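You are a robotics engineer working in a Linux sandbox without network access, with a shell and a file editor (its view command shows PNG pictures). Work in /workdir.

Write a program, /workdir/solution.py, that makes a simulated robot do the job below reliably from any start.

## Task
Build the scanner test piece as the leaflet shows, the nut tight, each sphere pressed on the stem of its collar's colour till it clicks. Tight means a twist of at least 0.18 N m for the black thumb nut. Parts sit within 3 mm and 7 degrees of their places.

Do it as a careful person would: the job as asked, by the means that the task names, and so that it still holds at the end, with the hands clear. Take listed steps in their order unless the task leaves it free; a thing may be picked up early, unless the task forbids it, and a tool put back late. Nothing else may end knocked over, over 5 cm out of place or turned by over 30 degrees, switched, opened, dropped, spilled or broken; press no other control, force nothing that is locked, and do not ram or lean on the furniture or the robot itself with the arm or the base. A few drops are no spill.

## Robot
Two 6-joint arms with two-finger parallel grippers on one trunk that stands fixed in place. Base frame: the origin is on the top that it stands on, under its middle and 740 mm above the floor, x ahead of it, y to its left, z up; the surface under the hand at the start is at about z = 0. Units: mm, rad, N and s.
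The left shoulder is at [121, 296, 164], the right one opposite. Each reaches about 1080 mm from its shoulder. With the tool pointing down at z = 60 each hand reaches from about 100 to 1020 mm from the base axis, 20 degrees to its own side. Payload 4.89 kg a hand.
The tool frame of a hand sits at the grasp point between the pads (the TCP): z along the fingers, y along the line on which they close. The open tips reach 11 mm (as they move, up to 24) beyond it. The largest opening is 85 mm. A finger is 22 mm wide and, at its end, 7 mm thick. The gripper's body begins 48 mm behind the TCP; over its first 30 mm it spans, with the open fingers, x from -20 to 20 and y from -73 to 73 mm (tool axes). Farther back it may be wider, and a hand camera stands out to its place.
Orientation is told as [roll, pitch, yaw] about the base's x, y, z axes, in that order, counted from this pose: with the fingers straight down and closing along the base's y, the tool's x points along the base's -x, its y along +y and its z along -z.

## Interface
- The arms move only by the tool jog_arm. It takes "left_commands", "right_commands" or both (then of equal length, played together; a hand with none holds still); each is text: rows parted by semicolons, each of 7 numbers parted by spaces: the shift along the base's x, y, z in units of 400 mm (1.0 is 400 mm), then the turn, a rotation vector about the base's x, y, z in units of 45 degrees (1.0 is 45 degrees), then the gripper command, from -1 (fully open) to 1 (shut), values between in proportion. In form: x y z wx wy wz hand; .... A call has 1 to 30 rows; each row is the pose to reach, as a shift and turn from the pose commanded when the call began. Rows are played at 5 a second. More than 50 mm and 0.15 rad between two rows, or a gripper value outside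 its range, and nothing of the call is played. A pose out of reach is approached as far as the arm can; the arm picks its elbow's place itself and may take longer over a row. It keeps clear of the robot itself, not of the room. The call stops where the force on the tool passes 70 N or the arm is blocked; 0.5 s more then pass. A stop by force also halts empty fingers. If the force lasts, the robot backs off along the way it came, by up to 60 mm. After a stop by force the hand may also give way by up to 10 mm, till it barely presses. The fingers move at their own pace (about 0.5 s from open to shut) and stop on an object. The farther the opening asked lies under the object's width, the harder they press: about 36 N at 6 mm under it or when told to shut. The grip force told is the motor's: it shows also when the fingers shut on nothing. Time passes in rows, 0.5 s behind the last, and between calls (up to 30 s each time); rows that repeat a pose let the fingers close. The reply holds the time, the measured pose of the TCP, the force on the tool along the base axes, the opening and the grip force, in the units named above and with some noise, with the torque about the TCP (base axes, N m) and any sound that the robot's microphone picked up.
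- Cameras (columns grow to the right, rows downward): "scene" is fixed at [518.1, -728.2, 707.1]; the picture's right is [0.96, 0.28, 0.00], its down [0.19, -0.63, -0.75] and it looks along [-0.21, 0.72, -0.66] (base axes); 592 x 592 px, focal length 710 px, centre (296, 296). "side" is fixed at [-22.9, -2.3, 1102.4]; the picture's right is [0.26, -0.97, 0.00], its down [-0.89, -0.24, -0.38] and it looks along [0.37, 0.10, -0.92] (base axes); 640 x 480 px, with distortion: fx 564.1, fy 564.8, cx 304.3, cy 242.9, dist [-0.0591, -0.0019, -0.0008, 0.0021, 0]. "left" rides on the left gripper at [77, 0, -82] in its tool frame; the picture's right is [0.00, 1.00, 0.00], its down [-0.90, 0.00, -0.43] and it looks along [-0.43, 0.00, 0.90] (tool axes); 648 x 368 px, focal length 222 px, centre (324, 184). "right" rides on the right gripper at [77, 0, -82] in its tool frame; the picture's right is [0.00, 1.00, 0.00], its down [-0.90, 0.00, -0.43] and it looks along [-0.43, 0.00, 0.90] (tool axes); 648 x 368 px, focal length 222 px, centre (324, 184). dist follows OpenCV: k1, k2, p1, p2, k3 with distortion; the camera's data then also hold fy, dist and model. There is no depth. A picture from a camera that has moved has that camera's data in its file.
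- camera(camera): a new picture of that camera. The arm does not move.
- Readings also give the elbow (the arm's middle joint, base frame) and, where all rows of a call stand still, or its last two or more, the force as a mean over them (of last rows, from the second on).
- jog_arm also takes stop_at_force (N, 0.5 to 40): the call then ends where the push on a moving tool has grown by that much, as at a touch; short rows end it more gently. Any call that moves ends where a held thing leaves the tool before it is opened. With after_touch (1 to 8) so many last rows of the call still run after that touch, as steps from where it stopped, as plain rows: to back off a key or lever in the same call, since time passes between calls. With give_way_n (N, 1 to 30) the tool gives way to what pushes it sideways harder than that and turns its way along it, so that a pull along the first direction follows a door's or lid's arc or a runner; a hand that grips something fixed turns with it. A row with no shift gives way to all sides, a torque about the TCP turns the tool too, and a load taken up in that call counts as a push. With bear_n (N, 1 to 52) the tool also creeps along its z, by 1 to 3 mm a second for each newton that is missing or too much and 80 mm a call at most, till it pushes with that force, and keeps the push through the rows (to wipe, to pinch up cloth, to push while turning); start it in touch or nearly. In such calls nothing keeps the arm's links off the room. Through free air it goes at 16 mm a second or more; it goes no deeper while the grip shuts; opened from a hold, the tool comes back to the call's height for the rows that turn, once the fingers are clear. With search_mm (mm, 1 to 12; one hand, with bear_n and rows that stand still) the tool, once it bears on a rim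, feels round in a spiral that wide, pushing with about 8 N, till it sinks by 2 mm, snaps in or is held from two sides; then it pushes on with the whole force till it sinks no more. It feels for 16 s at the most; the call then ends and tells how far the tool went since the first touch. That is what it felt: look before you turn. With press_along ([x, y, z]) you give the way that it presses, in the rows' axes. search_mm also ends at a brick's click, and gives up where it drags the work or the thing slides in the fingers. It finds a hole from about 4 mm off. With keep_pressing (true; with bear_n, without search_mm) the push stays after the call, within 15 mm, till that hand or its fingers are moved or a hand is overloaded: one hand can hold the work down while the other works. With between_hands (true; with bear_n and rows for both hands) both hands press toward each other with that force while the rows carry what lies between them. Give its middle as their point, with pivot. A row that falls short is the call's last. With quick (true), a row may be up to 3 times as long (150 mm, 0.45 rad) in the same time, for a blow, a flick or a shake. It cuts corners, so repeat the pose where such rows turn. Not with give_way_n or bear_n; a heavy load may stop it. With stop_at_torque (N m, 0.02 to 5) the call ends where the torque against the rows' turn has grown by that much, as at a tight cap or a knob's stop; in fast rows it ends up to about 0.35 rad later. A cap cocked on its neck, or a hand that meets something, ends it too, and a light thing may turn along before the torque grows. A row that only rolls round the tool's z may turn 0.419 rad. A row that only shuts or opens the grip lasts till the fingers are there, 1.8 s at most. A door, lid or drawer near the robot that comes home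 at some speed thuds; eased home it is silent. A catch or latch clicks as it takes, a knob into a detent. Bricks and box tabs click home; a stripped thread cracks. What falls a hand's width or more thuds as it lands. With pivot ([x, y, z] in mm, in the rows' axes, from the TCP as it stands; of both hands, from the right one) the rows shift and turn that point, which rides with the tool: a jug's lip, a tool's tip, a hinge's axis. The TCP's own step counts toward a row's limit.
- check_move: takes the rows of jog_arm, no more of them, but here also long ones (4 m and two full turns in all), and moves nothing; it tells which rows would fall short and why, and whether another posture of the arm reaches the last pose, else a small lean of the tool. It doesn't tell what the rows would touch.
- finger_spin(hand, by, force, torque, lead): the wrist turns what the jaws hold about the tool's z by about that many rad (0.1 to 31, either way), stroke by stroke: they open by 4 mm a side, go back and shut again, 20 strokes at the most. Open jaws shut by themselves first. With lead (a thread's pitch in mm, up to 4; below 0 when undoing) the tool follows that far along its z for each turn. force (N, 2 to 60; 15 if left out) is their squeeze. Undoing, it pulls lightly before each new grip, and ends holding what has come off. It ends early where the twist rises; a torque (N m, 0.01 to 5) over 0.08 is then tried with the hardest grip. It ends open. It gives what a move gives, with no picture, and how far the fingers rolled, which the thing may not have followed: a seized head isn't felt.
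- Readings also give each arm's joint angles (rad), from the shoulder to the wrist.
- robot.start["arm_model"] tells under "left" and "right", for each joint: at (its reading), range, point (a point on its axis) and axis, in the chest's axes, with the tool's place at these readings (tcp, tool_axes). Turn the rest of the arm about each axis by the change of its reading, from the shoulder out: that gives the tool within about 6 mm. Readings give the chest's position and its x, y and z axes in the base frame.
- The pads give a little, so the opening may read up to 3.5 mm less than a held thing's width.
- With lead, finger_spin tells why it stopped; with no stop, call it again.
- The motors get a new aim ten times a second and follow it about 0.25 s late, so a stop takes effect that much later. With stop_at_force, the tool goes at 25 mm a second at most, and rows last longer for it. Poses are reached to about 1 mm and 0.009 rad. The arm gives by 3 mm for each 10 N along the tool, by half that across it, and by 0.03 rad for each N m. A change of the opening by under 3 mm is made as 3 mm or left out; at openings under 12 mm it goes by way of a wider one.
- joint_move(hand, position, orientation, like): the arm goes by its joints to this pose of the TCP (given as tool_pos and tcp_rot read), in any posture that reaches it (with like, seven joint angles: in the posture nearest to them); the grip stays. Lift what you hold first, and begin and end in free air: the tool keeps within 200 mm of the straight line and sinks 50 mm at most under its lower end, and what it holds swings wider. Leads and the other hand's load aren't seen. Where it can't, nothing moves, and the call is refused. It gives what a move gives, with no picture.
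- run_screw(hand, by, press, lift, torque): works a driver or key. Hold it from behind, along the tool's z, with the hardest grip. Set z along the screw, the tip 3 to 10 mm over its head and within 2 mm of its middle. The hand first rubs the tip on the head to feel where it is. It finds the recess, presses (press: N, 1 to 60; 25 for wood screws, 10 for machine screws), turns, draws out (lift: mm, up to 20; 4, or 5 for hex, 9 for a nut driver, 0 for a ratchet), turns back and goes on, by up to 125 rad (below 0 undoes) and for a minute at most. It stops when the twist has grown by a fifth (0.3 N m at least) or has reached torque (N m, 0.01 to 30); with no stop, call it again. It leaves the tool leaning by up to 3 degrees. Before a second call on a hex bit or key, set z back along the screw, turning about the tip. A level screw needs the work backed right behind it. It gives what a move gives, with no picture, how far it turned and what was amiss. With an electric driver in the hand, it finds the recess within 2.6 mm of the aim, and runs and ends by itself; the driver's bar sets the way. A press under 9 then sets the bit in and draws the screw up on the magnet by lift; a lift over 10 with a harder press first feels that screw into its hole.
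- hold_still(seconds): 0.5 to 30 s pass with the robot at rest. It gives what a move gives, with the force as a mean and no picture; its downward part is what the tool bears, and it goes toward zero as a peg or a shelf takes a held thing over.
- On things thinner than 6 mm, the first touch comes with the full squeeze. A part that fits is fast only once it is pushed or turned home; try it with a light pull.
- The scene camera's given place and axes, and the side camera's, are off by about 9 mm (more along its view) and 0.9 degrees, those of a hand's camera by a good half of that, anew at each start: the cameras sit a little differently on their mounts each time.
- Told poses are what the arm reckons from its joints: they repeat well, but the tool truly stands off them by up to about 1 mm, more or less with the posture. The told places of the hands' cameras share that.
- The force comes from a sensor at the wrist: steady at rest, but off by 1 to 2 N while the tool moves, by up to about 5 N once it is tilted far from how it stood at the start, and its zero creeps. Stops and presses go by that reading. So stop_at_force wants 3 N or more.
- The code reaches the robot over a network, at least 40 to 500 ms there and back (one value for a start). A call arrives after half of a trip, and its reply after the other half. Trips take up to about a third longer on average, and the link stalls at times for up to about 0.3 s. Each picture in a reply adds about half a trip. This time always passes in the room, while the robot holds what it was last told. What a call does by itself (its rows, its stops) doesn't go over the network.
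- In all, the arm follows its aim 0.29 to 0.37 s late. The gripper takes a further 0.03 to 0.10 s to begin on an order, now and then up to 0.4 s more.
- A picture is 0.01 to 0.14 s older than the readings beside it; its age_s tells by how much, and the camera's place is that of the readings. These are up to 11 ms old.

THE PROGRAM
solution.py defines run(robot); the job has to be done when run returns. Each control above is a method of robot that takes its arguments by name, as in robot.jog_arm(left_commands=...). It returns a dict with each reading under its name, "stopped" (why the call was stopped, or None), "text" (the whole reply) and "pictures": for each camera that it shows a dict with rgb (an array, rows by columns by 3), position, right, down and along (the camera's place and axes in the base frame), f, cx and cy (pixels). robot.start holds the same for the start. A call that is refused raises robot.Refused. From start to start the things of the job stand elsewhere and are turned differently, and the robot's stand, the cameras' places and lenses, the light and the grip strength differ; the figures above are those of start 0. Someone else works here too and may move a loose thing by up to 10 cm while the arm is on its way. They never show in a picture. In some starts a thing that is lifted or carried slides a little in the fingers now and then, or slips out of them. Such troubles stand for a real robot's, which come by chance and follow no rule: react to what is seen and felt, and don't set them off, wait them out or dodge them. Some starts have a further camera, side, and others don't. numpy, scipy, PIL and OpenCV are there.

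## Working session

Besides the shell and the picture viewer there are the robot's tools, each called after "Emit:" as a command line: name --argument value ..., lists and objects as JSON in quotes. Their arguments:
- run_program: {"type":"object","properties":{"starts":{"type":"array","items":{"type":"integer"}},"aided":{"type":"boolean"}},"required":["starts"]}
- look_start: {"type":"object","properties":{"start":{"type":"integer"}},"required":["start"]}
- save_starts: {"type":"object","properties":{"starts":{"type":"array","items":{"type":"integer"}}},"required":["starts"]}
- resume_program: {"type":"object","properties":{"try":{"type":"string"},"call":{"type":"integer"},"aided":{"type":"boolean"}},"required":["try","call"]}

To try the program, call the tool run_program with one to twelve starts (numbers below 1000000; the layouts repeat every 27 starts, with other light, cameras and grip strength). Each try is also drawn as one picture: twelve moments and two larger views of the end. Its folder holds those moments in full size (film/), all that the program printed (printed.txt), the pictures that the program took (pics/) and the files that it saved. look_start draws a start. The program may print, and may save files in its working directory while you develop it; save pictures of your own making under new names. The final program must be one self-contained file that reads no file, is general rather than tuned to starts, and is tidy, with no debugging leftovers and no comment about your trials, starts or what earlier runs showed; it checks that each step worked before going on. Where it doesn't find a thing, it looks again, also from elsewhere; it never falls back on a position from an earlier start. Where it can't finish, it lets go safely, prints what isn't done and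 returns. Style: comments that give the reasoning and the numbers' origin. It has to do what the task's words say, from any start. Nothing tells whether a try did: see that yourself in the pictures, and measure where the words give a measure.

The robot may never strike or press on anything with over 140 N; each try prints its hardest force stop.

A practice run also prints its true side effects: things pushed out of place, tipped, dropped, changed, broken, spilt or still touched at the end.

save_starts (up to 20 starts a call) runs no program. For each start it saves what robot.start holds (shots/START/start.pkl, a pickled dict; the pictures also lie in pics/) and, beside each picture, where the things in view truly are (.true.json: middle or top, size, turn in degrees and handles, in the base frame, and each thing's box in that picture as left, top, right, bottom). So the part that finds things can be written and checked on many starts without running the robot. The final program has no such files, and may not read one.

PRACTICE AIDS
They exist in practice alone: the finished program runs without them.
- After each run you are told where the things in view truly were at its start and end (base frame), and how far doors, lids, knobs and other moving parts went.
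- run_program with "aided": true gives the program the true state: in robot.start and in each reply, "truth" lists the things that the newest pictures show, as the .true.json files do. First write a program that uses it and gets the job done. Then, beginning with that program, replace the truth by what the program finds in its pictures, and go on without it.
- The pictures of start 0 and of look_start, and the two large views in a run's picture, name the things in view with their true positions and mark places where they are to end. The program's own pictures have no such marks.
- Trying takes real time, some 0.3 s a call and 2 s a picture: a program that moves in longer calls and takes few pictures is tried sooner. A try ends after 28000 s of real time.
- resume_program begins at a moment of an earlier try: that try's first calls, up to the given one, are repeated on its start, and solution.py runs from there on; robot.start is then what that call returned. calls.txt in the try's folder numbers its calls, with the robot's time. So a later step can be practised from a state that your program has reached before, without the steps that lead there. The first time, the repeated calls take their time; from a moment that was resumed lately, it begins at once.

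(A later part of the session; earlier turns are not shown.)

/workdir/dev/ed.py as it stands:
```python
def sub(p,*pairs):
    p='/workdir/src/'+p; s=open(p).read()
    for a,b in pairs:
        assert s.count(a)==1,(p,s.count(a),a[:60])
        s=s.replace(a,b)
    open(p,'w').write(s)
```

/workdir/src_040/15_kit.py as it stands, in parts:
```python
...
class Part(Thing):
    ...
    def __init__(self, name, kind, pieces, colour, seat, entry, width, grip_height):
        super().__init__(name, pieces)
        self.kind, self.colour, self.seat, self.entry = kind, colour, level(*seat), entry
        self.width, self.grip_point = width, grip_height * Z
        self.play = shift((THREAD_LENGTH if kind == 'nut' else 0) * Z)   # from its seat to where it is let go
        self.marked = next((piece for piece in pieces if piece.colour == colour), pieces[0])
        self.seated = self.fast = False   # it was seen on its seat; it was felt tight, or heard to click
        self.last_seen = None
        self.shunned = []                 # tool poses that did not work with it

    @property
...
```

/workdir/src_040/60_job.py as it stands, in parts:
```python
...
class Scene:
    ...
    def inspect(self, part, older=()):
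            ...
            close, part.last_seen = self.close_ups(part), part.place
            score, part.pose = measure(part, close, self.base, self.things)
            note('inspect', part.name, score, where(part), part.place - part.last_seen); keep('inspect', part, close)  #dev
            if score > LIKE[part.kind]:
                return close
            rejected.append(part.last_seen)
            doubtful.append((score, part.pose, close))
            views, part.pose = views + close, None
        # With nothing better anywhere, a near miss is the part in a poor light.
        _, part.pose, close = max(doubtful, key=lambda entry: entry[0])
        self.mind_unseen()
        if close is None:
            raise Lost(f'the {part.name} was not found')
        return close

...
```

```bash
cd /workdir/dev && cat > p41.py <<'EOF'
from ed import sub
sub('15_kit.py',("""        self.last_seen = None
""","""        self.last_seen = None
        self.searches = 0                 # how often the whole table showed nothing quite like it
"""))
sub('60_job.py',("""        # With nothing better anywhere, a near miss is the part in a poor light.
        _, part.pose, close = max(doubtful, key=lambda entry: entry[0])
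""","""        # With nothing better anywhere, a near miss is the part in a poor light; but not time after time.
        part.searches += 1
        _, part.pose, close = max(doubtful if part.searches <= 4 else doubtful[:1], key=lambda entry: entry[0])
"""))
EOF
PYTHONPATH=. python3 p41.py && cd .. && python3 dev/build.py final && awk 'length>120' solution.py | wc -l; grep -n "#dev\|note(\|keep(\|_Logged\|describe(\|where(part\|open(\|truth\|pickle" solution.py; python3 -m pyflakes solution.py 2>&1 | head; cat src/40_vision.py | grep -v "#dev" | sed -n 1,260p
```

```text
2074 lines
0
python3.13: No module named pyflakes


# ---------------------------------------------------------------- pictures

# The hand camera in the tool frame: the picture's right, down and line of sight.
CAMERA = frame(np.c_[Y, (-0.9026, 0, -0.4305), (-0.4305, 0, 0.9026)], (77, 0, -82))
TABLE_GREEN = np.array([0.748, 1.0, 0.929])   # the table's colour under white light
HUES = {RED: (-20, 12), ORANGE: (12, 35), YELLOW: (35, 70), GREEN: (105, 160), BLUE: (195, 245)}
# The mix of red, green and blue that sets each colour off from grey and from the table.
TINTS = {RED: (1, -0.5, -0.5), ORANGE: (1, -0.2, -0.8), YELLOW: (0.6, 0.4, -1), GREEN: (-0.2, 1, -0.8),
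         BLUE: (-0.2, -0.8, 1), DARK: (-0.2, -0.4, -0.3)}


def sample(image, pixels, nearest=False, outside=0):
    """The image at pixel places of any shape."""
    flat = np.reshape(pixels, (-1, 2)).astype(np.float32)
    rows = np.resize(flat, (len(flat) // 1024 + 1, 1024, 2))   # remap wants under 32767 a side
    values = cv2.remap(image, rows, None, cv2.INTER_NEAREST if nearest else cv2.INTER_LINEAR,
                       borderValue=outside)
    return values.reshape(rows.size // 2, -1)[:len(flat)].reshape(np.shape(pixels)[:-1] + image.shape[2:])


def flat_grid(xs, ys, z):
    return np.stack(np.broadcast_arrays(np.asarray(xs, float)[None], np.asarray(ys, float)[:, None], z), -1)


class View:
    """A hand camera's picture, balanced to white, with a colour label for each pixel."""

    def __init__(self, arm, picture, rods):
        self.arm, self.gap, self.rods, self.rgb = arm, arm.gap, rods, picture['rgb']
        # The camera is placed from the tool's reading, so that the error of this
        # reading drops out of a short move to what the picture shows.
        self.tool = arm.tool.copy()
        self.told = self.tool @ CAMERA
        self.focal, self.centre = picture['f'], np.array([picture['cx'], picture['cy']]) - 0.5
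        self.develop()

    def develop(self):
        """Applies what is known so far of the camera's mount and colour cast."""
        self.pose = self.told @ self.arm.mount
        self.place, self.world = self.pose[:3, 3], inverse(self.pose)
        self.image = cv2.GaussianBlur((self.rgb / self.arm.cast).astype(np.float32), (0, 0), 0.6)
        hue, saturation, value = cv2.split(cv2.cvtColor(self.image, cv2.COLOR_RGB2HSV))
        self.labels = np.where((saturation < 0.13) & (value > 95), LIGHT, OTHER).astype(np.uint8)
        self.labels[(value < 95) & (saturation * value < 22)] = DARK
        self.labels[(abs(hue - 165) < 25) & (abs(saturation - 0.3) < 0.15) & (value > 50)] = TABLE
        for label, (low, high) in HUES.items():
            self.labels[((hue - low) % 360 < high - low) & (saturation > 0.48) & (saturation * value > 20)] = label
        self.slopes = [cv2.Sobel(self.image, -1, dx, 1 - dx, scale=1 / 8) for dx in (1, 0)]
        # How far the camera sees at each pixel before the robot itself is in the way.
        centres, radii = rod_balls(self.rods)
        hand = hand_balls(self.gap)
        hand = hand[(hand[:, 2] > -95) & (hand[:, 0] < 30)]   # the rest is beside the lens
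        centres = np.vstack([centres[0], apply(self.tool, hand[:, :3])])
        radii = np.r_[radii + 18, hand[:, 3] + 1]   # the arms' feet flare out
        ranges, shell = length(centres - self.place), Ball(1.08, 0).skin()   # a hull as large as the unit ball
        self.sight = np.full(self.labels.shape, 1e4, np.float32)
        for k in np.argsort(-ranges):
            self.paint(self.sight, centres[k] + radii[k] * shell, ranges[k])

    def project(self, points):
        local = apply(self.world, points)
        ahead = local[..., 2:]
        return np.where(ahead > 5, self.focal * local[..., :2] / np.maximum(ahead, 5) + self.centre, -9999.0)

    def paint(self, image, points, value):
        """Fills the convex hull of the points."""
        pixels = self.project(points)
        pixels = pixels[pixels[:, 0] > -9999]
        if len(pixels) > 2:
            cv2.fillConvexPoly(image, cv2.convexHull(np.rint(pixels).astype(np.int32)), value)

    def without(self, things, grow=2.0):
        """The labels with the robot and these things blanked out."""
        labels = np.where(self.sight < 1e4, HIDDEN, self.labels).astype(np.uint8)
        for thing in things:
            for piece in thing.pieces:
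                skin = piece.skin()
                self.paint(labels, apply(thing.pose, skin + grow * np.sign(np.round(skin - piece.middle, 3))), HIDDEN)
        return labels

    def label_at(self, points, labels=None):
        pixels = self.project(points)
        found = sample(self.labels if labels is None else labels, pixels, True, HIDDEN)
        return np.where(length(points - self.place) > sample(self.sight, pixels, True), HIDDEN, found)


def colour_cast(views):
    """The camera's tint, from the table, which fills much of these pictures."""
    rgb = np.vstack([view.rgb[::4, ::4].reshape(-1, 3) for view in views]) + 1.0
    ratios = rgb / rgb[:, 1:2]
    table = (rgb[:, 1] > 90) & (abs(ratios - TABLE_GREEN).max(1) < 0.12)
    if table.mean() < 0.05:
        raise Trouble('the table was not seen')
    return np.median(ratios[table], 0) / TABLE_GREEN


# ----------------------------------------------------- the room and the base

CELL = 2.5   # of the plan views, mm
PLAN_X, PLAN_Y = np.arange(0, 900, CELL), np.arange(-750, 950, CELL)


def plan_view(views, z):
    """For each label, the share of the views that show it at each cell of a level plane."""
    seen = np.array([view.label_at(flat_grid(PLAN_X, PLAN_Y, z)) for view in views])
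    count = np.sum(seen != HIDDEN, 0)
    return [(np.sum(seen == label, 0) / np.maximum(count, 1)).astype(np.float32) for label in range(HIDDEN)]


def best_rectangle(inside, outside, half, yaws, where, rim=10):
    """The pose at which a rectangle holds most of one map, and a rim round it most of another."""
    best = (-np.inf, None)
    size = [int(round(h / CELL)) * 2 + 1 for h in half]
    for yaw in yaws:
        # Turn the maps, so that the rectangle is upright and its sums are box filters.
        pose = level(*np.mean(where, 1), 0, yaw)
        reach = np.arange(-(r := length(np.ptp(where, axis=1)) / 2 + max(half) + rim), r, CELL)
        grid = apply(pose, flat_grid(reach, reach, 0))
        cells = (grid[..., :2] - (PLAN_X[0], PLAN_Y[0])) / CELL

        def band(values, wide, narrow):
            boxes = [(size[0] + 2 * n, size[1] + 2 * n) for n in (wide, narrow)]
            sums = [cv2.boxFilter(values, -1, box, normalize=False) for box in boxes]
            return (sums[0] - sums[1]) / float(np.prod(boxes[0]) - np.prod(boxes[1]))

        cells_wide = int(rim / CELL)
        inner = sample(inside, cells)
        score = (band(inner, 0, -cells_wide) + band(sample(outside, cells), cells_wide, 0)
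                 + cv2.blur(inner, size) / 2)
        score[np.any((grid[..., :2] < np.min(where, 1)) | (grid[..., :2] > np.max(where, 1)), -1)] = -np.inf
        at = np.unravel_index(np.argmax(score), score.shape)
        if score[at] > best[0]:
            best = (score[at], level(*grid[at], yaw))
    return best


def dots_seen(view, base_pose, radius, labels=None):
    """The white dots found within so many mm of where the base's pose puts them, as (numbers, pixels)."""
    step, half = 0.5, 7.0
    near, far = np.arange(-half, half + 0.1, step), np.arange(-half - radius, half + radius + 0.1, step)
    disc = np.clip(0.5 + (3 - length(flat_grid(near, near, 0))) / 1.2, 0, 1).astype(np.float32)
    numbers, pixels = [], []
    for number, dot in enumerate(DOTS):
        patch = sample(view.image, view.project(apply(base_pose, dot + flat_grid(far, far, 0)))).min(2)
        match = cv2.matchTemplate(patch, disc, cv2.TM_CCOEFF_NORMED)
        row, column = np.unravel_index(np.argmax(match[1:-1, 1:-1]), np.subtract(match.shape, 2)) + np.array([1, 1])
        # The peak's place between the cells, from a parabola through its neighbours.
        peak = [at + (a - c) / (2 * min(a - 2 * b + c, -1e-6)) for at, (a, b, c) in
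                ((column, match[row, column - 1:column + 2]), (row, match[row - 1:row + 2, column]))]
        point = apply(base_pose, dot + (*(step * np.array(peak) - radius), 0))
        if (match[row, column] > 0.85 and np.ptp(patch[row:row + len(near), column:column + len(near)]) > 40
                and np.all(view.label_at(point + 4 * around(4), labels) != HIDDEN)):
            numbers.append(number)
            pixels.append(view.project(point))
    return np.array(numbers, int), np.reshape(pixels, (-1, 2))


def nudge(values):
    return frame(turn(values[3:]), values[:3])


def calibrate(views, base_pose):
    """Fits the base's pose and this hand's camera mount to the dots in its views; returns the pose."""
    arm = views[0].arm
    for radius in (16, 6, 2.5):
        seen = [dots_seen(view, base_pose, radius) for view in views]
        if sum(len(numbers) >= 3 for numbers, _ in seen) < 3:
            raise Trouble('too few of the dots on the base were seen')

        def misses(x):
            pose, rows = base_pose @ level(*x[6:8], 0, x[8]), [x[:6] / (10, 10, 10, 0.02, 0.02, 0.02) * 0.3]
            for view, (numbers, pixels) in zip(views, seen):
                local = apply(inverse(view.told @ nudge(x[:6])) @ pose, DOTS[numbers])
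                rows.append((view.focal * local[:, :2] / local[:, 2:] + view.centre - pixels).ravel())
            return np.concatenate(rows)

        start = np.r_[arm.mount[:3, 3], turn_vector(arm.mount[:3, :3]), 0, 0, 0]
        x = least_squares(misses, start, loss='soft_l1', f_scale=0.3, x_scale='jac').x
        arm.mount = nudge(x[:6])
        base_pose = base_pose @ level(*x[6:8], 0, x[8])
        for view in views:
            view.develop()
    return base_pose


def base_in(view, base_pose, things):
    """The base's pose as this one picture has it, and so free of the arm's error in this posture."""
    numbers, pixels = dots_seen(view, base_pose, 5, view.without(things))
    if len(numbers) < 2:
        return None

    def misses(x):
        seen = view.project(apply(base_pose @ nudge(x), DOTS[numbers]))
        return np.r_[(seen - pixels).ravel(), 0.25 * x / (1.5, 1.5, 0.6, 0.002, 0.002, 0.01)]

    result = least_squares(misses, np.zeros(6), loss='soft_l1', f_scale=0.4, x_scale='jac')
    return base_pose @ nudge(result.x) if np.median(np.abs(result.fun[:-6])) < 0.6 else None


def find_base(views):
    """The base's pose to a few mm: a dark slab, turned so that the rings have their colours."""
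    shares = plan_view(views, BASE_TOP)
    _, pose = best_rectangle(shares[DARK], 1 - shares[DARK] - shares[OTHER], (130, 80), np.radians(range(0, 180, 3)),
                             ((100, 520), (-260, 260)))

    def rings(pose):
        near = flat_grid(np.arange(-22, 23, 2), np.arange(-22, 23, 2), 0)
        return sum(sample(shares[colour], (apply(pose, near + (*at, 0))[..., :2] - (PLAN_X[0], PLAN_Y[0])) / CELL).sum()
                   for colour, at, _, _ in COLOURS.values())

    return max((pose, pose @ level(0, 0, 0, np.pi)), key=rings)


def find_walls(views):
    """x of the wall ahead and y of the one to the left: where the table ends."""
    table = cv2.erode((plan_view(views, 0.0)[TABLE] > 0.5).astype(np.uint8), np.ones((3, 3)))
    return np.array([cells[table.sum(axis) > 12][-1] + CELL for axis, cells in enumerate((PLAN_X, PLAN_Y))])


def find_leaflet(views, wall):
    """Its pose, from the straight edge along which it meets the table."""
    table = plan_view(views, 0.0)[TABLE]
    _, pose = best_rectangle(1 - table, table, (20, 210), np.radians(np.arange(-10, 10.1, 0.5)),
                             ((380, wall - 100), (-300, 300)))
    return pose @ shift(-20 * X) @ LEAFLET_LEAN


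def find_board(board, views, side):
    shares = plan_view(views, BOARD_TOP)
    _, pose = best_rectangle(shares[LIGHT], shares[TABLE], (130, 115), np.radians(range(-30, 31, 2)),
                             ((150, 480), (side * 80, side * 520)))
    return fit(board, pose, views, (20, 20, 0, 0, 0, 0.2), reaches=(6, 4, 2, 2))


# ------------------------------------------------- fitting shapes to edges

def in_sight(points, eye, distance, steps):
    """Which points the eye sees, past whatever the distance function stands for."""
    probes = points[:, None] + unit(eye - points)[:, None] * steps[:, None]
    return distance(probes.reshape(-1, 3), 1.0).reshape(len(points), len(steps)).min(1) > -0.3


class Edges:
    """The edges that a thing at a pose shows in a view: points, their normals in the picture, weights."""

    def __init__(self, thing, pose, view, others=()):
        eye, rows = apply(inverse(pose), view.place), []
        for piece in thing.pieces:
            points, ways, outline = piece.edges(eye)
            rows.append(np.c_[points, ways, np.where(outline, 1, 0.5)])
        rows = np.vstack(rows)
        if len(thing.pieces) > 1:
            rows = rows[in_sight(rows[:, :3], eye, thing.local_distance, np.arange(0.9, 7, 0.5) ** 2)]
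        line = along(apply(pose, thing.middle), view.place, 10)
        for other in others:
            if other is not thing and other.distance(line, 200).min() < thing.reach:
                rows = rows[in_sight(apply(pose, rows[:, :3]), view.place, other.distance, np.arange(1, 220, 4))]
        self.view, self.points, self.weights = view, apply(pose, rows[:, :3]), rows[:, 6]
```

```bash
cd /workdir && cat src/40_vision.py | grep -v "#dev" | sed -n 261,520p; sed -n 200,230p src/50_plan.py
```

```text
        ways = unit(view.project(self.points + 0.1 * rows[:, 3:6] @ pose[:3, :3].T) - view.project(self.points))
        self.normals = ways[:, ::-1] * (1, -1)
        # To either side of each edge, is the thing's own colour due?
        across = 1.6 * self.normals @ view.pose[:3, :2].T
        self.sides = np.stack([self.points + across, self.points - across])
        self.due = coloured(thing, eye, apply(inverse(pose), self.sides.reshape(-1, 3))).reshape(2, -1)
        # The black nut blends with the base when it lies there; then any edge counts, not only its colour's.
        self.blends = thing.colour == DARK and 4 < apply(pose, thing.middle)[2] - BASE_TOP < 18
        tint = TINTS.get(None if self.blends else thing.colour, (0, 0, 0))
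        self.tints = np.outer(self.due[0] * 1.0 - self.due[1], tint).astype(np.float32)

    def contrast(self, pixels):
        """How sharply the picture changes across each edge, less its change along it.

        Where the thing's colour ends, only that colour counts, so that shadows do not mislead.
        """
        right, down = (sample(slope, pixels) for slope in self.view.slopes)
        u, v = self.normals.T[..., None].astype(np.float32)
        across, lengthwise = right * u + down * v, right * v - down * u
        tinted = np.sum(across * self.tints, -1) - np.abs(np.sum(lengthwise * self.tints, -1))
        plain = (length(across) - length(lengthwise)) * (1.6 if self.blends else 1)   # edges are fainter in the dark
        return np.maximum(np.where(self.tints.any(1), 2 * tinted, plain), 0)


def coloured(thing, eye, points):
    """Whether the eye first meets a piece of the thing's own colour on its way to each point."""
    depth, own = np.full(len(points), np.inf), np.zeros(len(points), bool)
    if thing.colour in TINTS:
        probes = (points[:, None] + unit(points - eye)[:, None] * np.arange(-30, 31, 1.5)[:, None]).reshape(-1, 3)
        for piece in thing.pieces:
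            if not isinstance(piece, Hole):
                inside = piece.distance(probes).reshape(len(points), 41) < 0
                first = np.where(inside.any(1), np.argmax(inside, 1), np.inf)
                own, depth = np.where(first < depth, piece.colour == thing.colour, own), np.minimum(first, depth)
    return own


def sureness(strength):
    """From 0 to 1. Grain makes about 2 grey levels a pixel, a faint edge about 8."""
    return strength / (strength + 8)


def likeness(part, pose, views, others=(), offsets=np.zeros((1, 3))):
    """From 0 to 1, how well the pictures show the part at this pose, for each offset from it."""
    edge, edge_count, agreed, disputed = np.zeros((4, len(offsets)))
    for view in views:
        edges = Edges(part, pose, view, others)
        points = edges.points + offsets[:, None]
        seen = edges.weights * (view.label_at(points) != HIDDEN)
        edge += np.sum(seen * sureness(edges.contrast(view.project(points))), 1)
        edge_count += seen.sum(1)
        labels = view.label_at(edges.sides + offsets[:, None, None])
        agreed += np.sum(edges.due & (labels == part.colour), (1, 2))
        wrong = (edges.due != (labels == part.colour)) & (edges.due | (not edges.blends))
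        disputed += np.sum(wrong & (labels != HIDDEN), (1, 2))
    colour = (agreed + 2) / (agreed + disputed / 2 + 4) if part.colour else 1
    return edge / (edge_count + 8) * colour


def fit(thing, pose, views, spread=(10, 10, 10, 0.5, 0.5, 0.5), anchor=None, others=(), reaches=(4, 3, 2, 1.2, 1)):
    """Moves the pose till the thing's edges lie on edges in the pictures.

    spread: how far it is expected to be off, along and about the anchor's axes.
    reaches: how many mm each round looks to either side for an edge.
    """
    anchor = shift(apply(pose, thing.middle)) if anchor is None else anchor
    start, x, prior = pose, np.zeros(6), np.diag(1 / np.maximum(spread, 1e-5) ** 2)
    for reach in reaches:
        slopes, misses, weights = [np.zeros((0, 6))], [[]], [[]]
        for view in views:
            edges = Edges(thing, pose, view, others)
            points, normals, local = edges.points, edges.normals, apply(view.world, edges.points)
            scale = view.focal / max(length(apply(pose, thing.middle) - view.place), 50)   # pixels a mm
            window = max(reach * scale, 1.5) + 0.5
            offsets = along(-window, window, 0.5)
            profile = edges.contrast(view.project(points) + offsets[:, None, None] * normals).T
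            left, middle, right = profile[:, :-2], profile[:, 1:-1], profile[:, 2:]
            peaks = (middle > left) & (middle >= right)
            merit = sureness(middle) * peaks * np.exp(-0.7 * (offsets[1:-1] / window) ** 2)
            at = np.arange(len(points)), np.argmax(merit, 1)
            between = (left[at] - right[at]) / (2 * np.minimum(left[at] - 2 * middle[at] + right[at], -1e-6))
            miss = offsets[1:-1][at[1]] + np.clip(between, -0.5, 0.5) * (offsets[1] - offsets[0])
            depth = np.maximum(local[:, 2:], 5)
            # How many pixels each edge moves along its normal for each mm that its point moves.
            push = view.focal / depth * np.c_[normals, -np.sum(normals * local[:, :2], 1) / depth[:, 0]]
            push = push @ view.pose[:3, :3].T
            lever = points - anchor[:3, 3] - anchor[:3, :3] @ x[:3]
            slopes.append(np.c_[push @ anchor[:3, :3], np.cross(lever, push) @ anchor[:3, :3]] / scale)
            misses.append(miss / scale)
            weights.append(edges.weights * merit[at] ** 2 * (view.label_at(points) != HIDDEN) * scale ** 2)
        slopes, misses, weights = np.vstack(slopes), np.concatenate(misses), np.concatenate(weights)
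        step = np.zeros(6)
        for tolerance in reach * np.array([1.0, 0.6, 0.4, 0.3]):
            # Neighbouring points share their errors, so each is trusted to a pixel only.
            trust = weights / (1 + ((misses - slopes @ step) / tolerance) ** 2) ** 2
            step = np.linalg.solve(slopes.T * trust @ slopes + prior, slopes.T * trust @ misses - prior @ x)
        x = np.r_[x[:3] + step[:3], turn_vector(turn(step[3:]) @ turn(x[3:]))]
        pose = anchor @ nudge(x) @ inverse(anchor) @ start
    return pose


# ------------------------------------------------------------ finding parts

def resting_turns(part):
    """The ways the part may lie: flat, propped on a board's edge, on its side, or on its head."""
    if part.kind == 'plate':
        return [turn(yaw * Z) for yaw in np.radians(np.arange(0, 90, 9))]
    tilts = {'nut': {20: 6, 43: 10, 90: 8, 180: 1}, 'cone': {18: 8, 110: 12}, 'stem': {90: 24},
             'sphere': {40: 8, 73: 14, 102: 12, 140: 8, 180: 1}}[part.kind]
    return [np.eye(3)] + [turn(np.radians(tilt) * axis) for tilt, count in tilts.items() for axis in around(count)]


def rested(part, pose):
    """The pose, raised where the pictures' error has sunk it into the table, a board or the base."""
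    sunk = np.array([0, BOARD_TOP, BASE_TOP]) - apply(pose, part.skin)[:, 2].min()
    return shift(sunk[(sunk > 0) & (sunk < 2)].sum() * Z) @ pose


def way_up(part, pose, views, others):
    """The pose, or for a loose nut the one turned end for end if that is likelier."""
    if part.kind != 'nut' or pose[2, 3] > POST_TOP - 10:
        return pose

    def merit(option):
        # The boss's edges are faint, so a true pose that shows it to the camera scores about a sixth less.
        shown = np.mean([max(unit(option[:3, 3] - view.place) @ option[:3, 2], 0) for view in views])
        return likeness(part, option, views, others)[0] * (1 + 0.17 * min(shown / 0.4, 1))

    turned = fit(part, pose @ frame(turn(np.pi * X), (NUT_BOSS + NUT_TOP) * Z), views, others=others)
    return max(pose, turned, key=merit)


def look_alikes(part, base, others):
    """What may hide a part or share its colour, but not the base and the boards, on which it may lie."""
    return [make_fittings(base.pose)] + [thing for thing in others if thing.name not in (part.name, 'base', 'board')]


def clues(part, views, base, others):
    """Spots where the part's colour, or a plate's hole, shows in several views; the best first."""
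    spots, known = [], look_alikes(part, base, others)
    for z in {'stem': (40.0, 10.0), 'sphere': (14.0, part.width + 8)}.get(part.kind, (17.0,)):
        grid = flat_grid(PLAN_X[:300], PLAN_Y, 10.0)
        on_base = base.distance(grid.reshape(-1, 3), 1.0).reshape(grid.shape[:2]) < 0
        grid[..., 2] = z + on_base * (BASE_TOP - BOARD_TOP / 2)
        votes, count = np.zeros((2, *grid.shape[:2]), np.float32)
        for view in views:
            pixels = view.project(grid)
            labels = view.label_at(grid, view.without(known))
            near = (length(grid - view.place) < 1.8 * view.place[2]) & (labels != HIDDEN)
            if part.kind == 'plate':
                # The hole is darker than every point of a ring on the plate's top.
                grey = cv2.GaussianBlur(sample(view.image, pixels).min(2) * near, (0, 0), 0.8)
                ring = np.zeros((11, 11), np.uint8)
                cv2.circle(ring, (5, 5), 5, 1)
                vote = np.clip((cv2.erode(grey, ring) - grey) / 60, 0, 1)
            else:
                marked = labels == part.colour
                if part.colour == DARK and np.any(marked & on_base):
                    # The base is as dark as the nut, but for the nut's bore and its shaded side.
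                    grey = sample(view.image, pixels).mean(2)
                    shaded = on_base & (grey < 0.6 * np.median(grey[marked & on_base]))
                    marked &= shaded | (view.label_at(grid, view.without([base])) != HIDDEN)
                vote = cv2.blur(marked.astype(np.float32), (7, 7))
            votes += vote * near
            count += near
        votes = cv2.GaussianBlur(votes / (count + 1), (0, 0), 1.2)
        peaks = (votes == cv2.dilate(votes, np.ones((13, 13)))) & (votes > 0.004)
        spots += zip(votes[peaks], grid[peaks])
    return [spot for _, spot in sorted(spots, key=lambda pair: -pair[0])]


def strays(views, things, walls):
    """Spots on the table where something as light and as small as a ball lies that is none of these things."""
    grid = flat_grid(PLAN_X, PLAN_Y, 15.0)
    seen = np.array([view.label_at(grid, view.without(things, 5)) for view in views])
    light = (np.sum(seen == LIGHT, 0) > np.sum(seen == TABLE, 0) + 1) & np.all(grid[..., :2] < walls - 22, -1)
    solid = cv2.morphologyEx(light.astype(np.uint8), cv2.MORPH_OPEN, np.ones((6, 6)))
    _, _, stats, middles = cv2.connectedComponentsWithStats(solid)
    return [grid[row, column] for column, row in middles[stats[:, cv2.CC_STAT_AREA] < (60 / CELL) ** 2].astype(int)]


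def best_views(views, spot, count=4):
    showing = [view for view in views if np.mean(view.label_at(spot + 12 * around(6)) != HIDDEN) > 0.6]
    return sorted(showing, key=lambda view: length(view.place - spot))[:count]


def possible(part, pose, others):
    """From 0 to 1. A board's edge can pass for a plate, or a ring for a collar, but only if sunk into them."""
    if part.kind == 'cone':
        return 1.0   # nothing else looks like it
    rim = apply(pose, part.skin[length(part.skin[:, :2]) > 5])   # the middle goes over a post or into a socket
    firm = [thing for thing in others if thing is not part and getattr(thing, 'seated', thing.name != 'leaflet')]
    least = min(rim[:, 2].min(), *(thing.distance(rim).min() for thing in firm))
    return np.interp(least, (-5, -3), (0, 1))   # true poses are measured up to 3 mm too low


def slanted(stem, spot, views, base, others):
    """Poses for a stem that is propped at any slant: along the points that have its colour in all views."""
    span, known = np.arange(-66, 67, 3), look_alikes(stem, base, others)
    grid = np.vstack([flat_grid(spot[0] + span, spot[1] + span, z).reshape(-1, 3) for z in range(3, 150, 3)])
    seen = np.array([view.label_at(grid, view.without(known)) for view in views]).reshape(-1, len(grid))
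    body = grid[np.sum(seen == stem.colour, 0) >= np.maximum(np.sum(seen != HIDDEN, 0), 2)]
    if len(body) < 20:
        return
    axis = np.linalg.svd(body - body.mean(0), full_matrices=False)[2][0]
    for way in (axis, -axis):
        pose = frame(swing(Z, way), body.mean(0)) @ shift(-stem.marked.middle)
        pose = fit(stem, pose, views, others=others, reaches=(5, 3, 2))
        offsets = np.arange(-24, 25, 1.5)[:, None] * pose[:3, 2]   # an end of it may be hidden
        yield shift(offsets[np.argmax(likeness(stem, pose, views, others, offsets))]) @ pose


def match(part, spot, views, base, others):
    """The part's best pose near a spot, and its likeness."""
    views = best_views(views, spot)
    span = np.arange(-15, 15.1, 2.5) if part.kind in ('sphere', 'nut') else np.arange(-8, 8.1, 2)
    floors = [(0.0, BOARD_TOP)] + [(BASE_TOP,)] * int(base.distance(spot[None] * (1, 1, 0))[0] < 12)
    guesses = []
    for rotation, heights in itertools.product(resting_turns(part), floors):
        offsets = np.vstack([flat_grid(span, span, height - heights[0]).reshape(-1, 3) for height in heights])
        height = heights[0] - (part.skin @ rotation[2]).min()
        pose = frame(rotation, (*(spot - rotation @ part.marked.middle)[:2], height))
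        scores = likeness(part, pose, views, offsets=offsets)
        guesses.append((scores.max(), shift(offsets[np.argmax(scores)]) @ pose))
    starts = [(1.0, pose) for _, pose in sorted(guesses, key=lambda pair: -pair[0])[:3]]
    if part.kind == 'stem':
        # From above, a stem on its pin looks much like one on its foot; the rarer poses have to fit better.
        starts += [(0.9 + 0.03 * pose[2, 2], pose) for pose in slanted(part, spot, views, base, others)]
    poses = [fit(part, pose, views, others=others) for _, pose in starts]
    scores = [prior * possible(part, pose, others) * likeness(part, pose, views, others)[0]
              for (prior, _), pose in zip(starts, poses)]
    return max(scores), poses[np.argmax(scores)]


def measure(part, views, base, others):
    """The likeness and the pose of a part in close-ups of where it is thought to be."""
    pose = fit(part, part.pose, views, others=others)
    best = possible(part, pose, others) * likeness(part, pose, views, others)[0], pose
    spot = apply(part.pose, part.marked.middle)
    for _ in range(2):
        best = max(best, match(part, spot, views, base, others), key=lambda pair: pair[0])
        spot, tried = apply(best[1], part.marked.middle), spot
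        if length(spot - tried) < 6:   # farther off, the true pose may not have been among the guesses
            break
    return best[0], rested(part, way_up(part, best[1], views, others))


def pointing(target, back):
    """Tool poses that point at a target from so far back, from above and aslant, at any roll."""
    leans = [np.eye(3)] + [turn(np.radians(tilt) * axis) for tilt in (22, 44) for axis in around(8)]
    rotations = np.array([lean @ turn(roll * np.pi / 6 * Z) @ DOWN for lean in leans for roll in range(12)])
    return frame(rotations, target - back * rotations[:, :, 2])


def lookouts(room, arm, target, back, earlier=(), axis=None, skip=()):
    """Poses from which the hand's camera sees the target, the best first.

    A good one is near, close to the arm's posture, off the earlier lines of
    sight, and side-on to the given axis.
    """
    poses = np.vstack([pointing(target, back + more) for more in (0, 60, 140)])
    joints, eyes = joints_for(arm.hand, poses), (poses @ CAMERA)[:, :3, 3]
    cost = (0.8 * length((joints - arm.joints) * JOINT_WEIGHT) + length(eyes - target) / 60
            + 2 * np.maximum(angle(eyes - target, Z) - 0.8, 0))
    for view in earlier:
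        cost += 4 * np.maximum(0.8 - angle(eyes - target, view.place - target), 0)
    if axis is not None:
        cost += 4 * (unit(eyes - target) @ axis) ** 2
    order = np.argsort(cost)[:np.isfinite(cost).sum()]
    for batch in np.array_split(order, len(order) // 16 + 1):
        for k in batch[room.clearance(arm, joints[batch], arm.gap, load=arm.load) > 15]:
            if room.distance(along(target, eyes[k], 6)[3:], (*skip, room.unseen)).min() > 4:
                yield poses[k]
```

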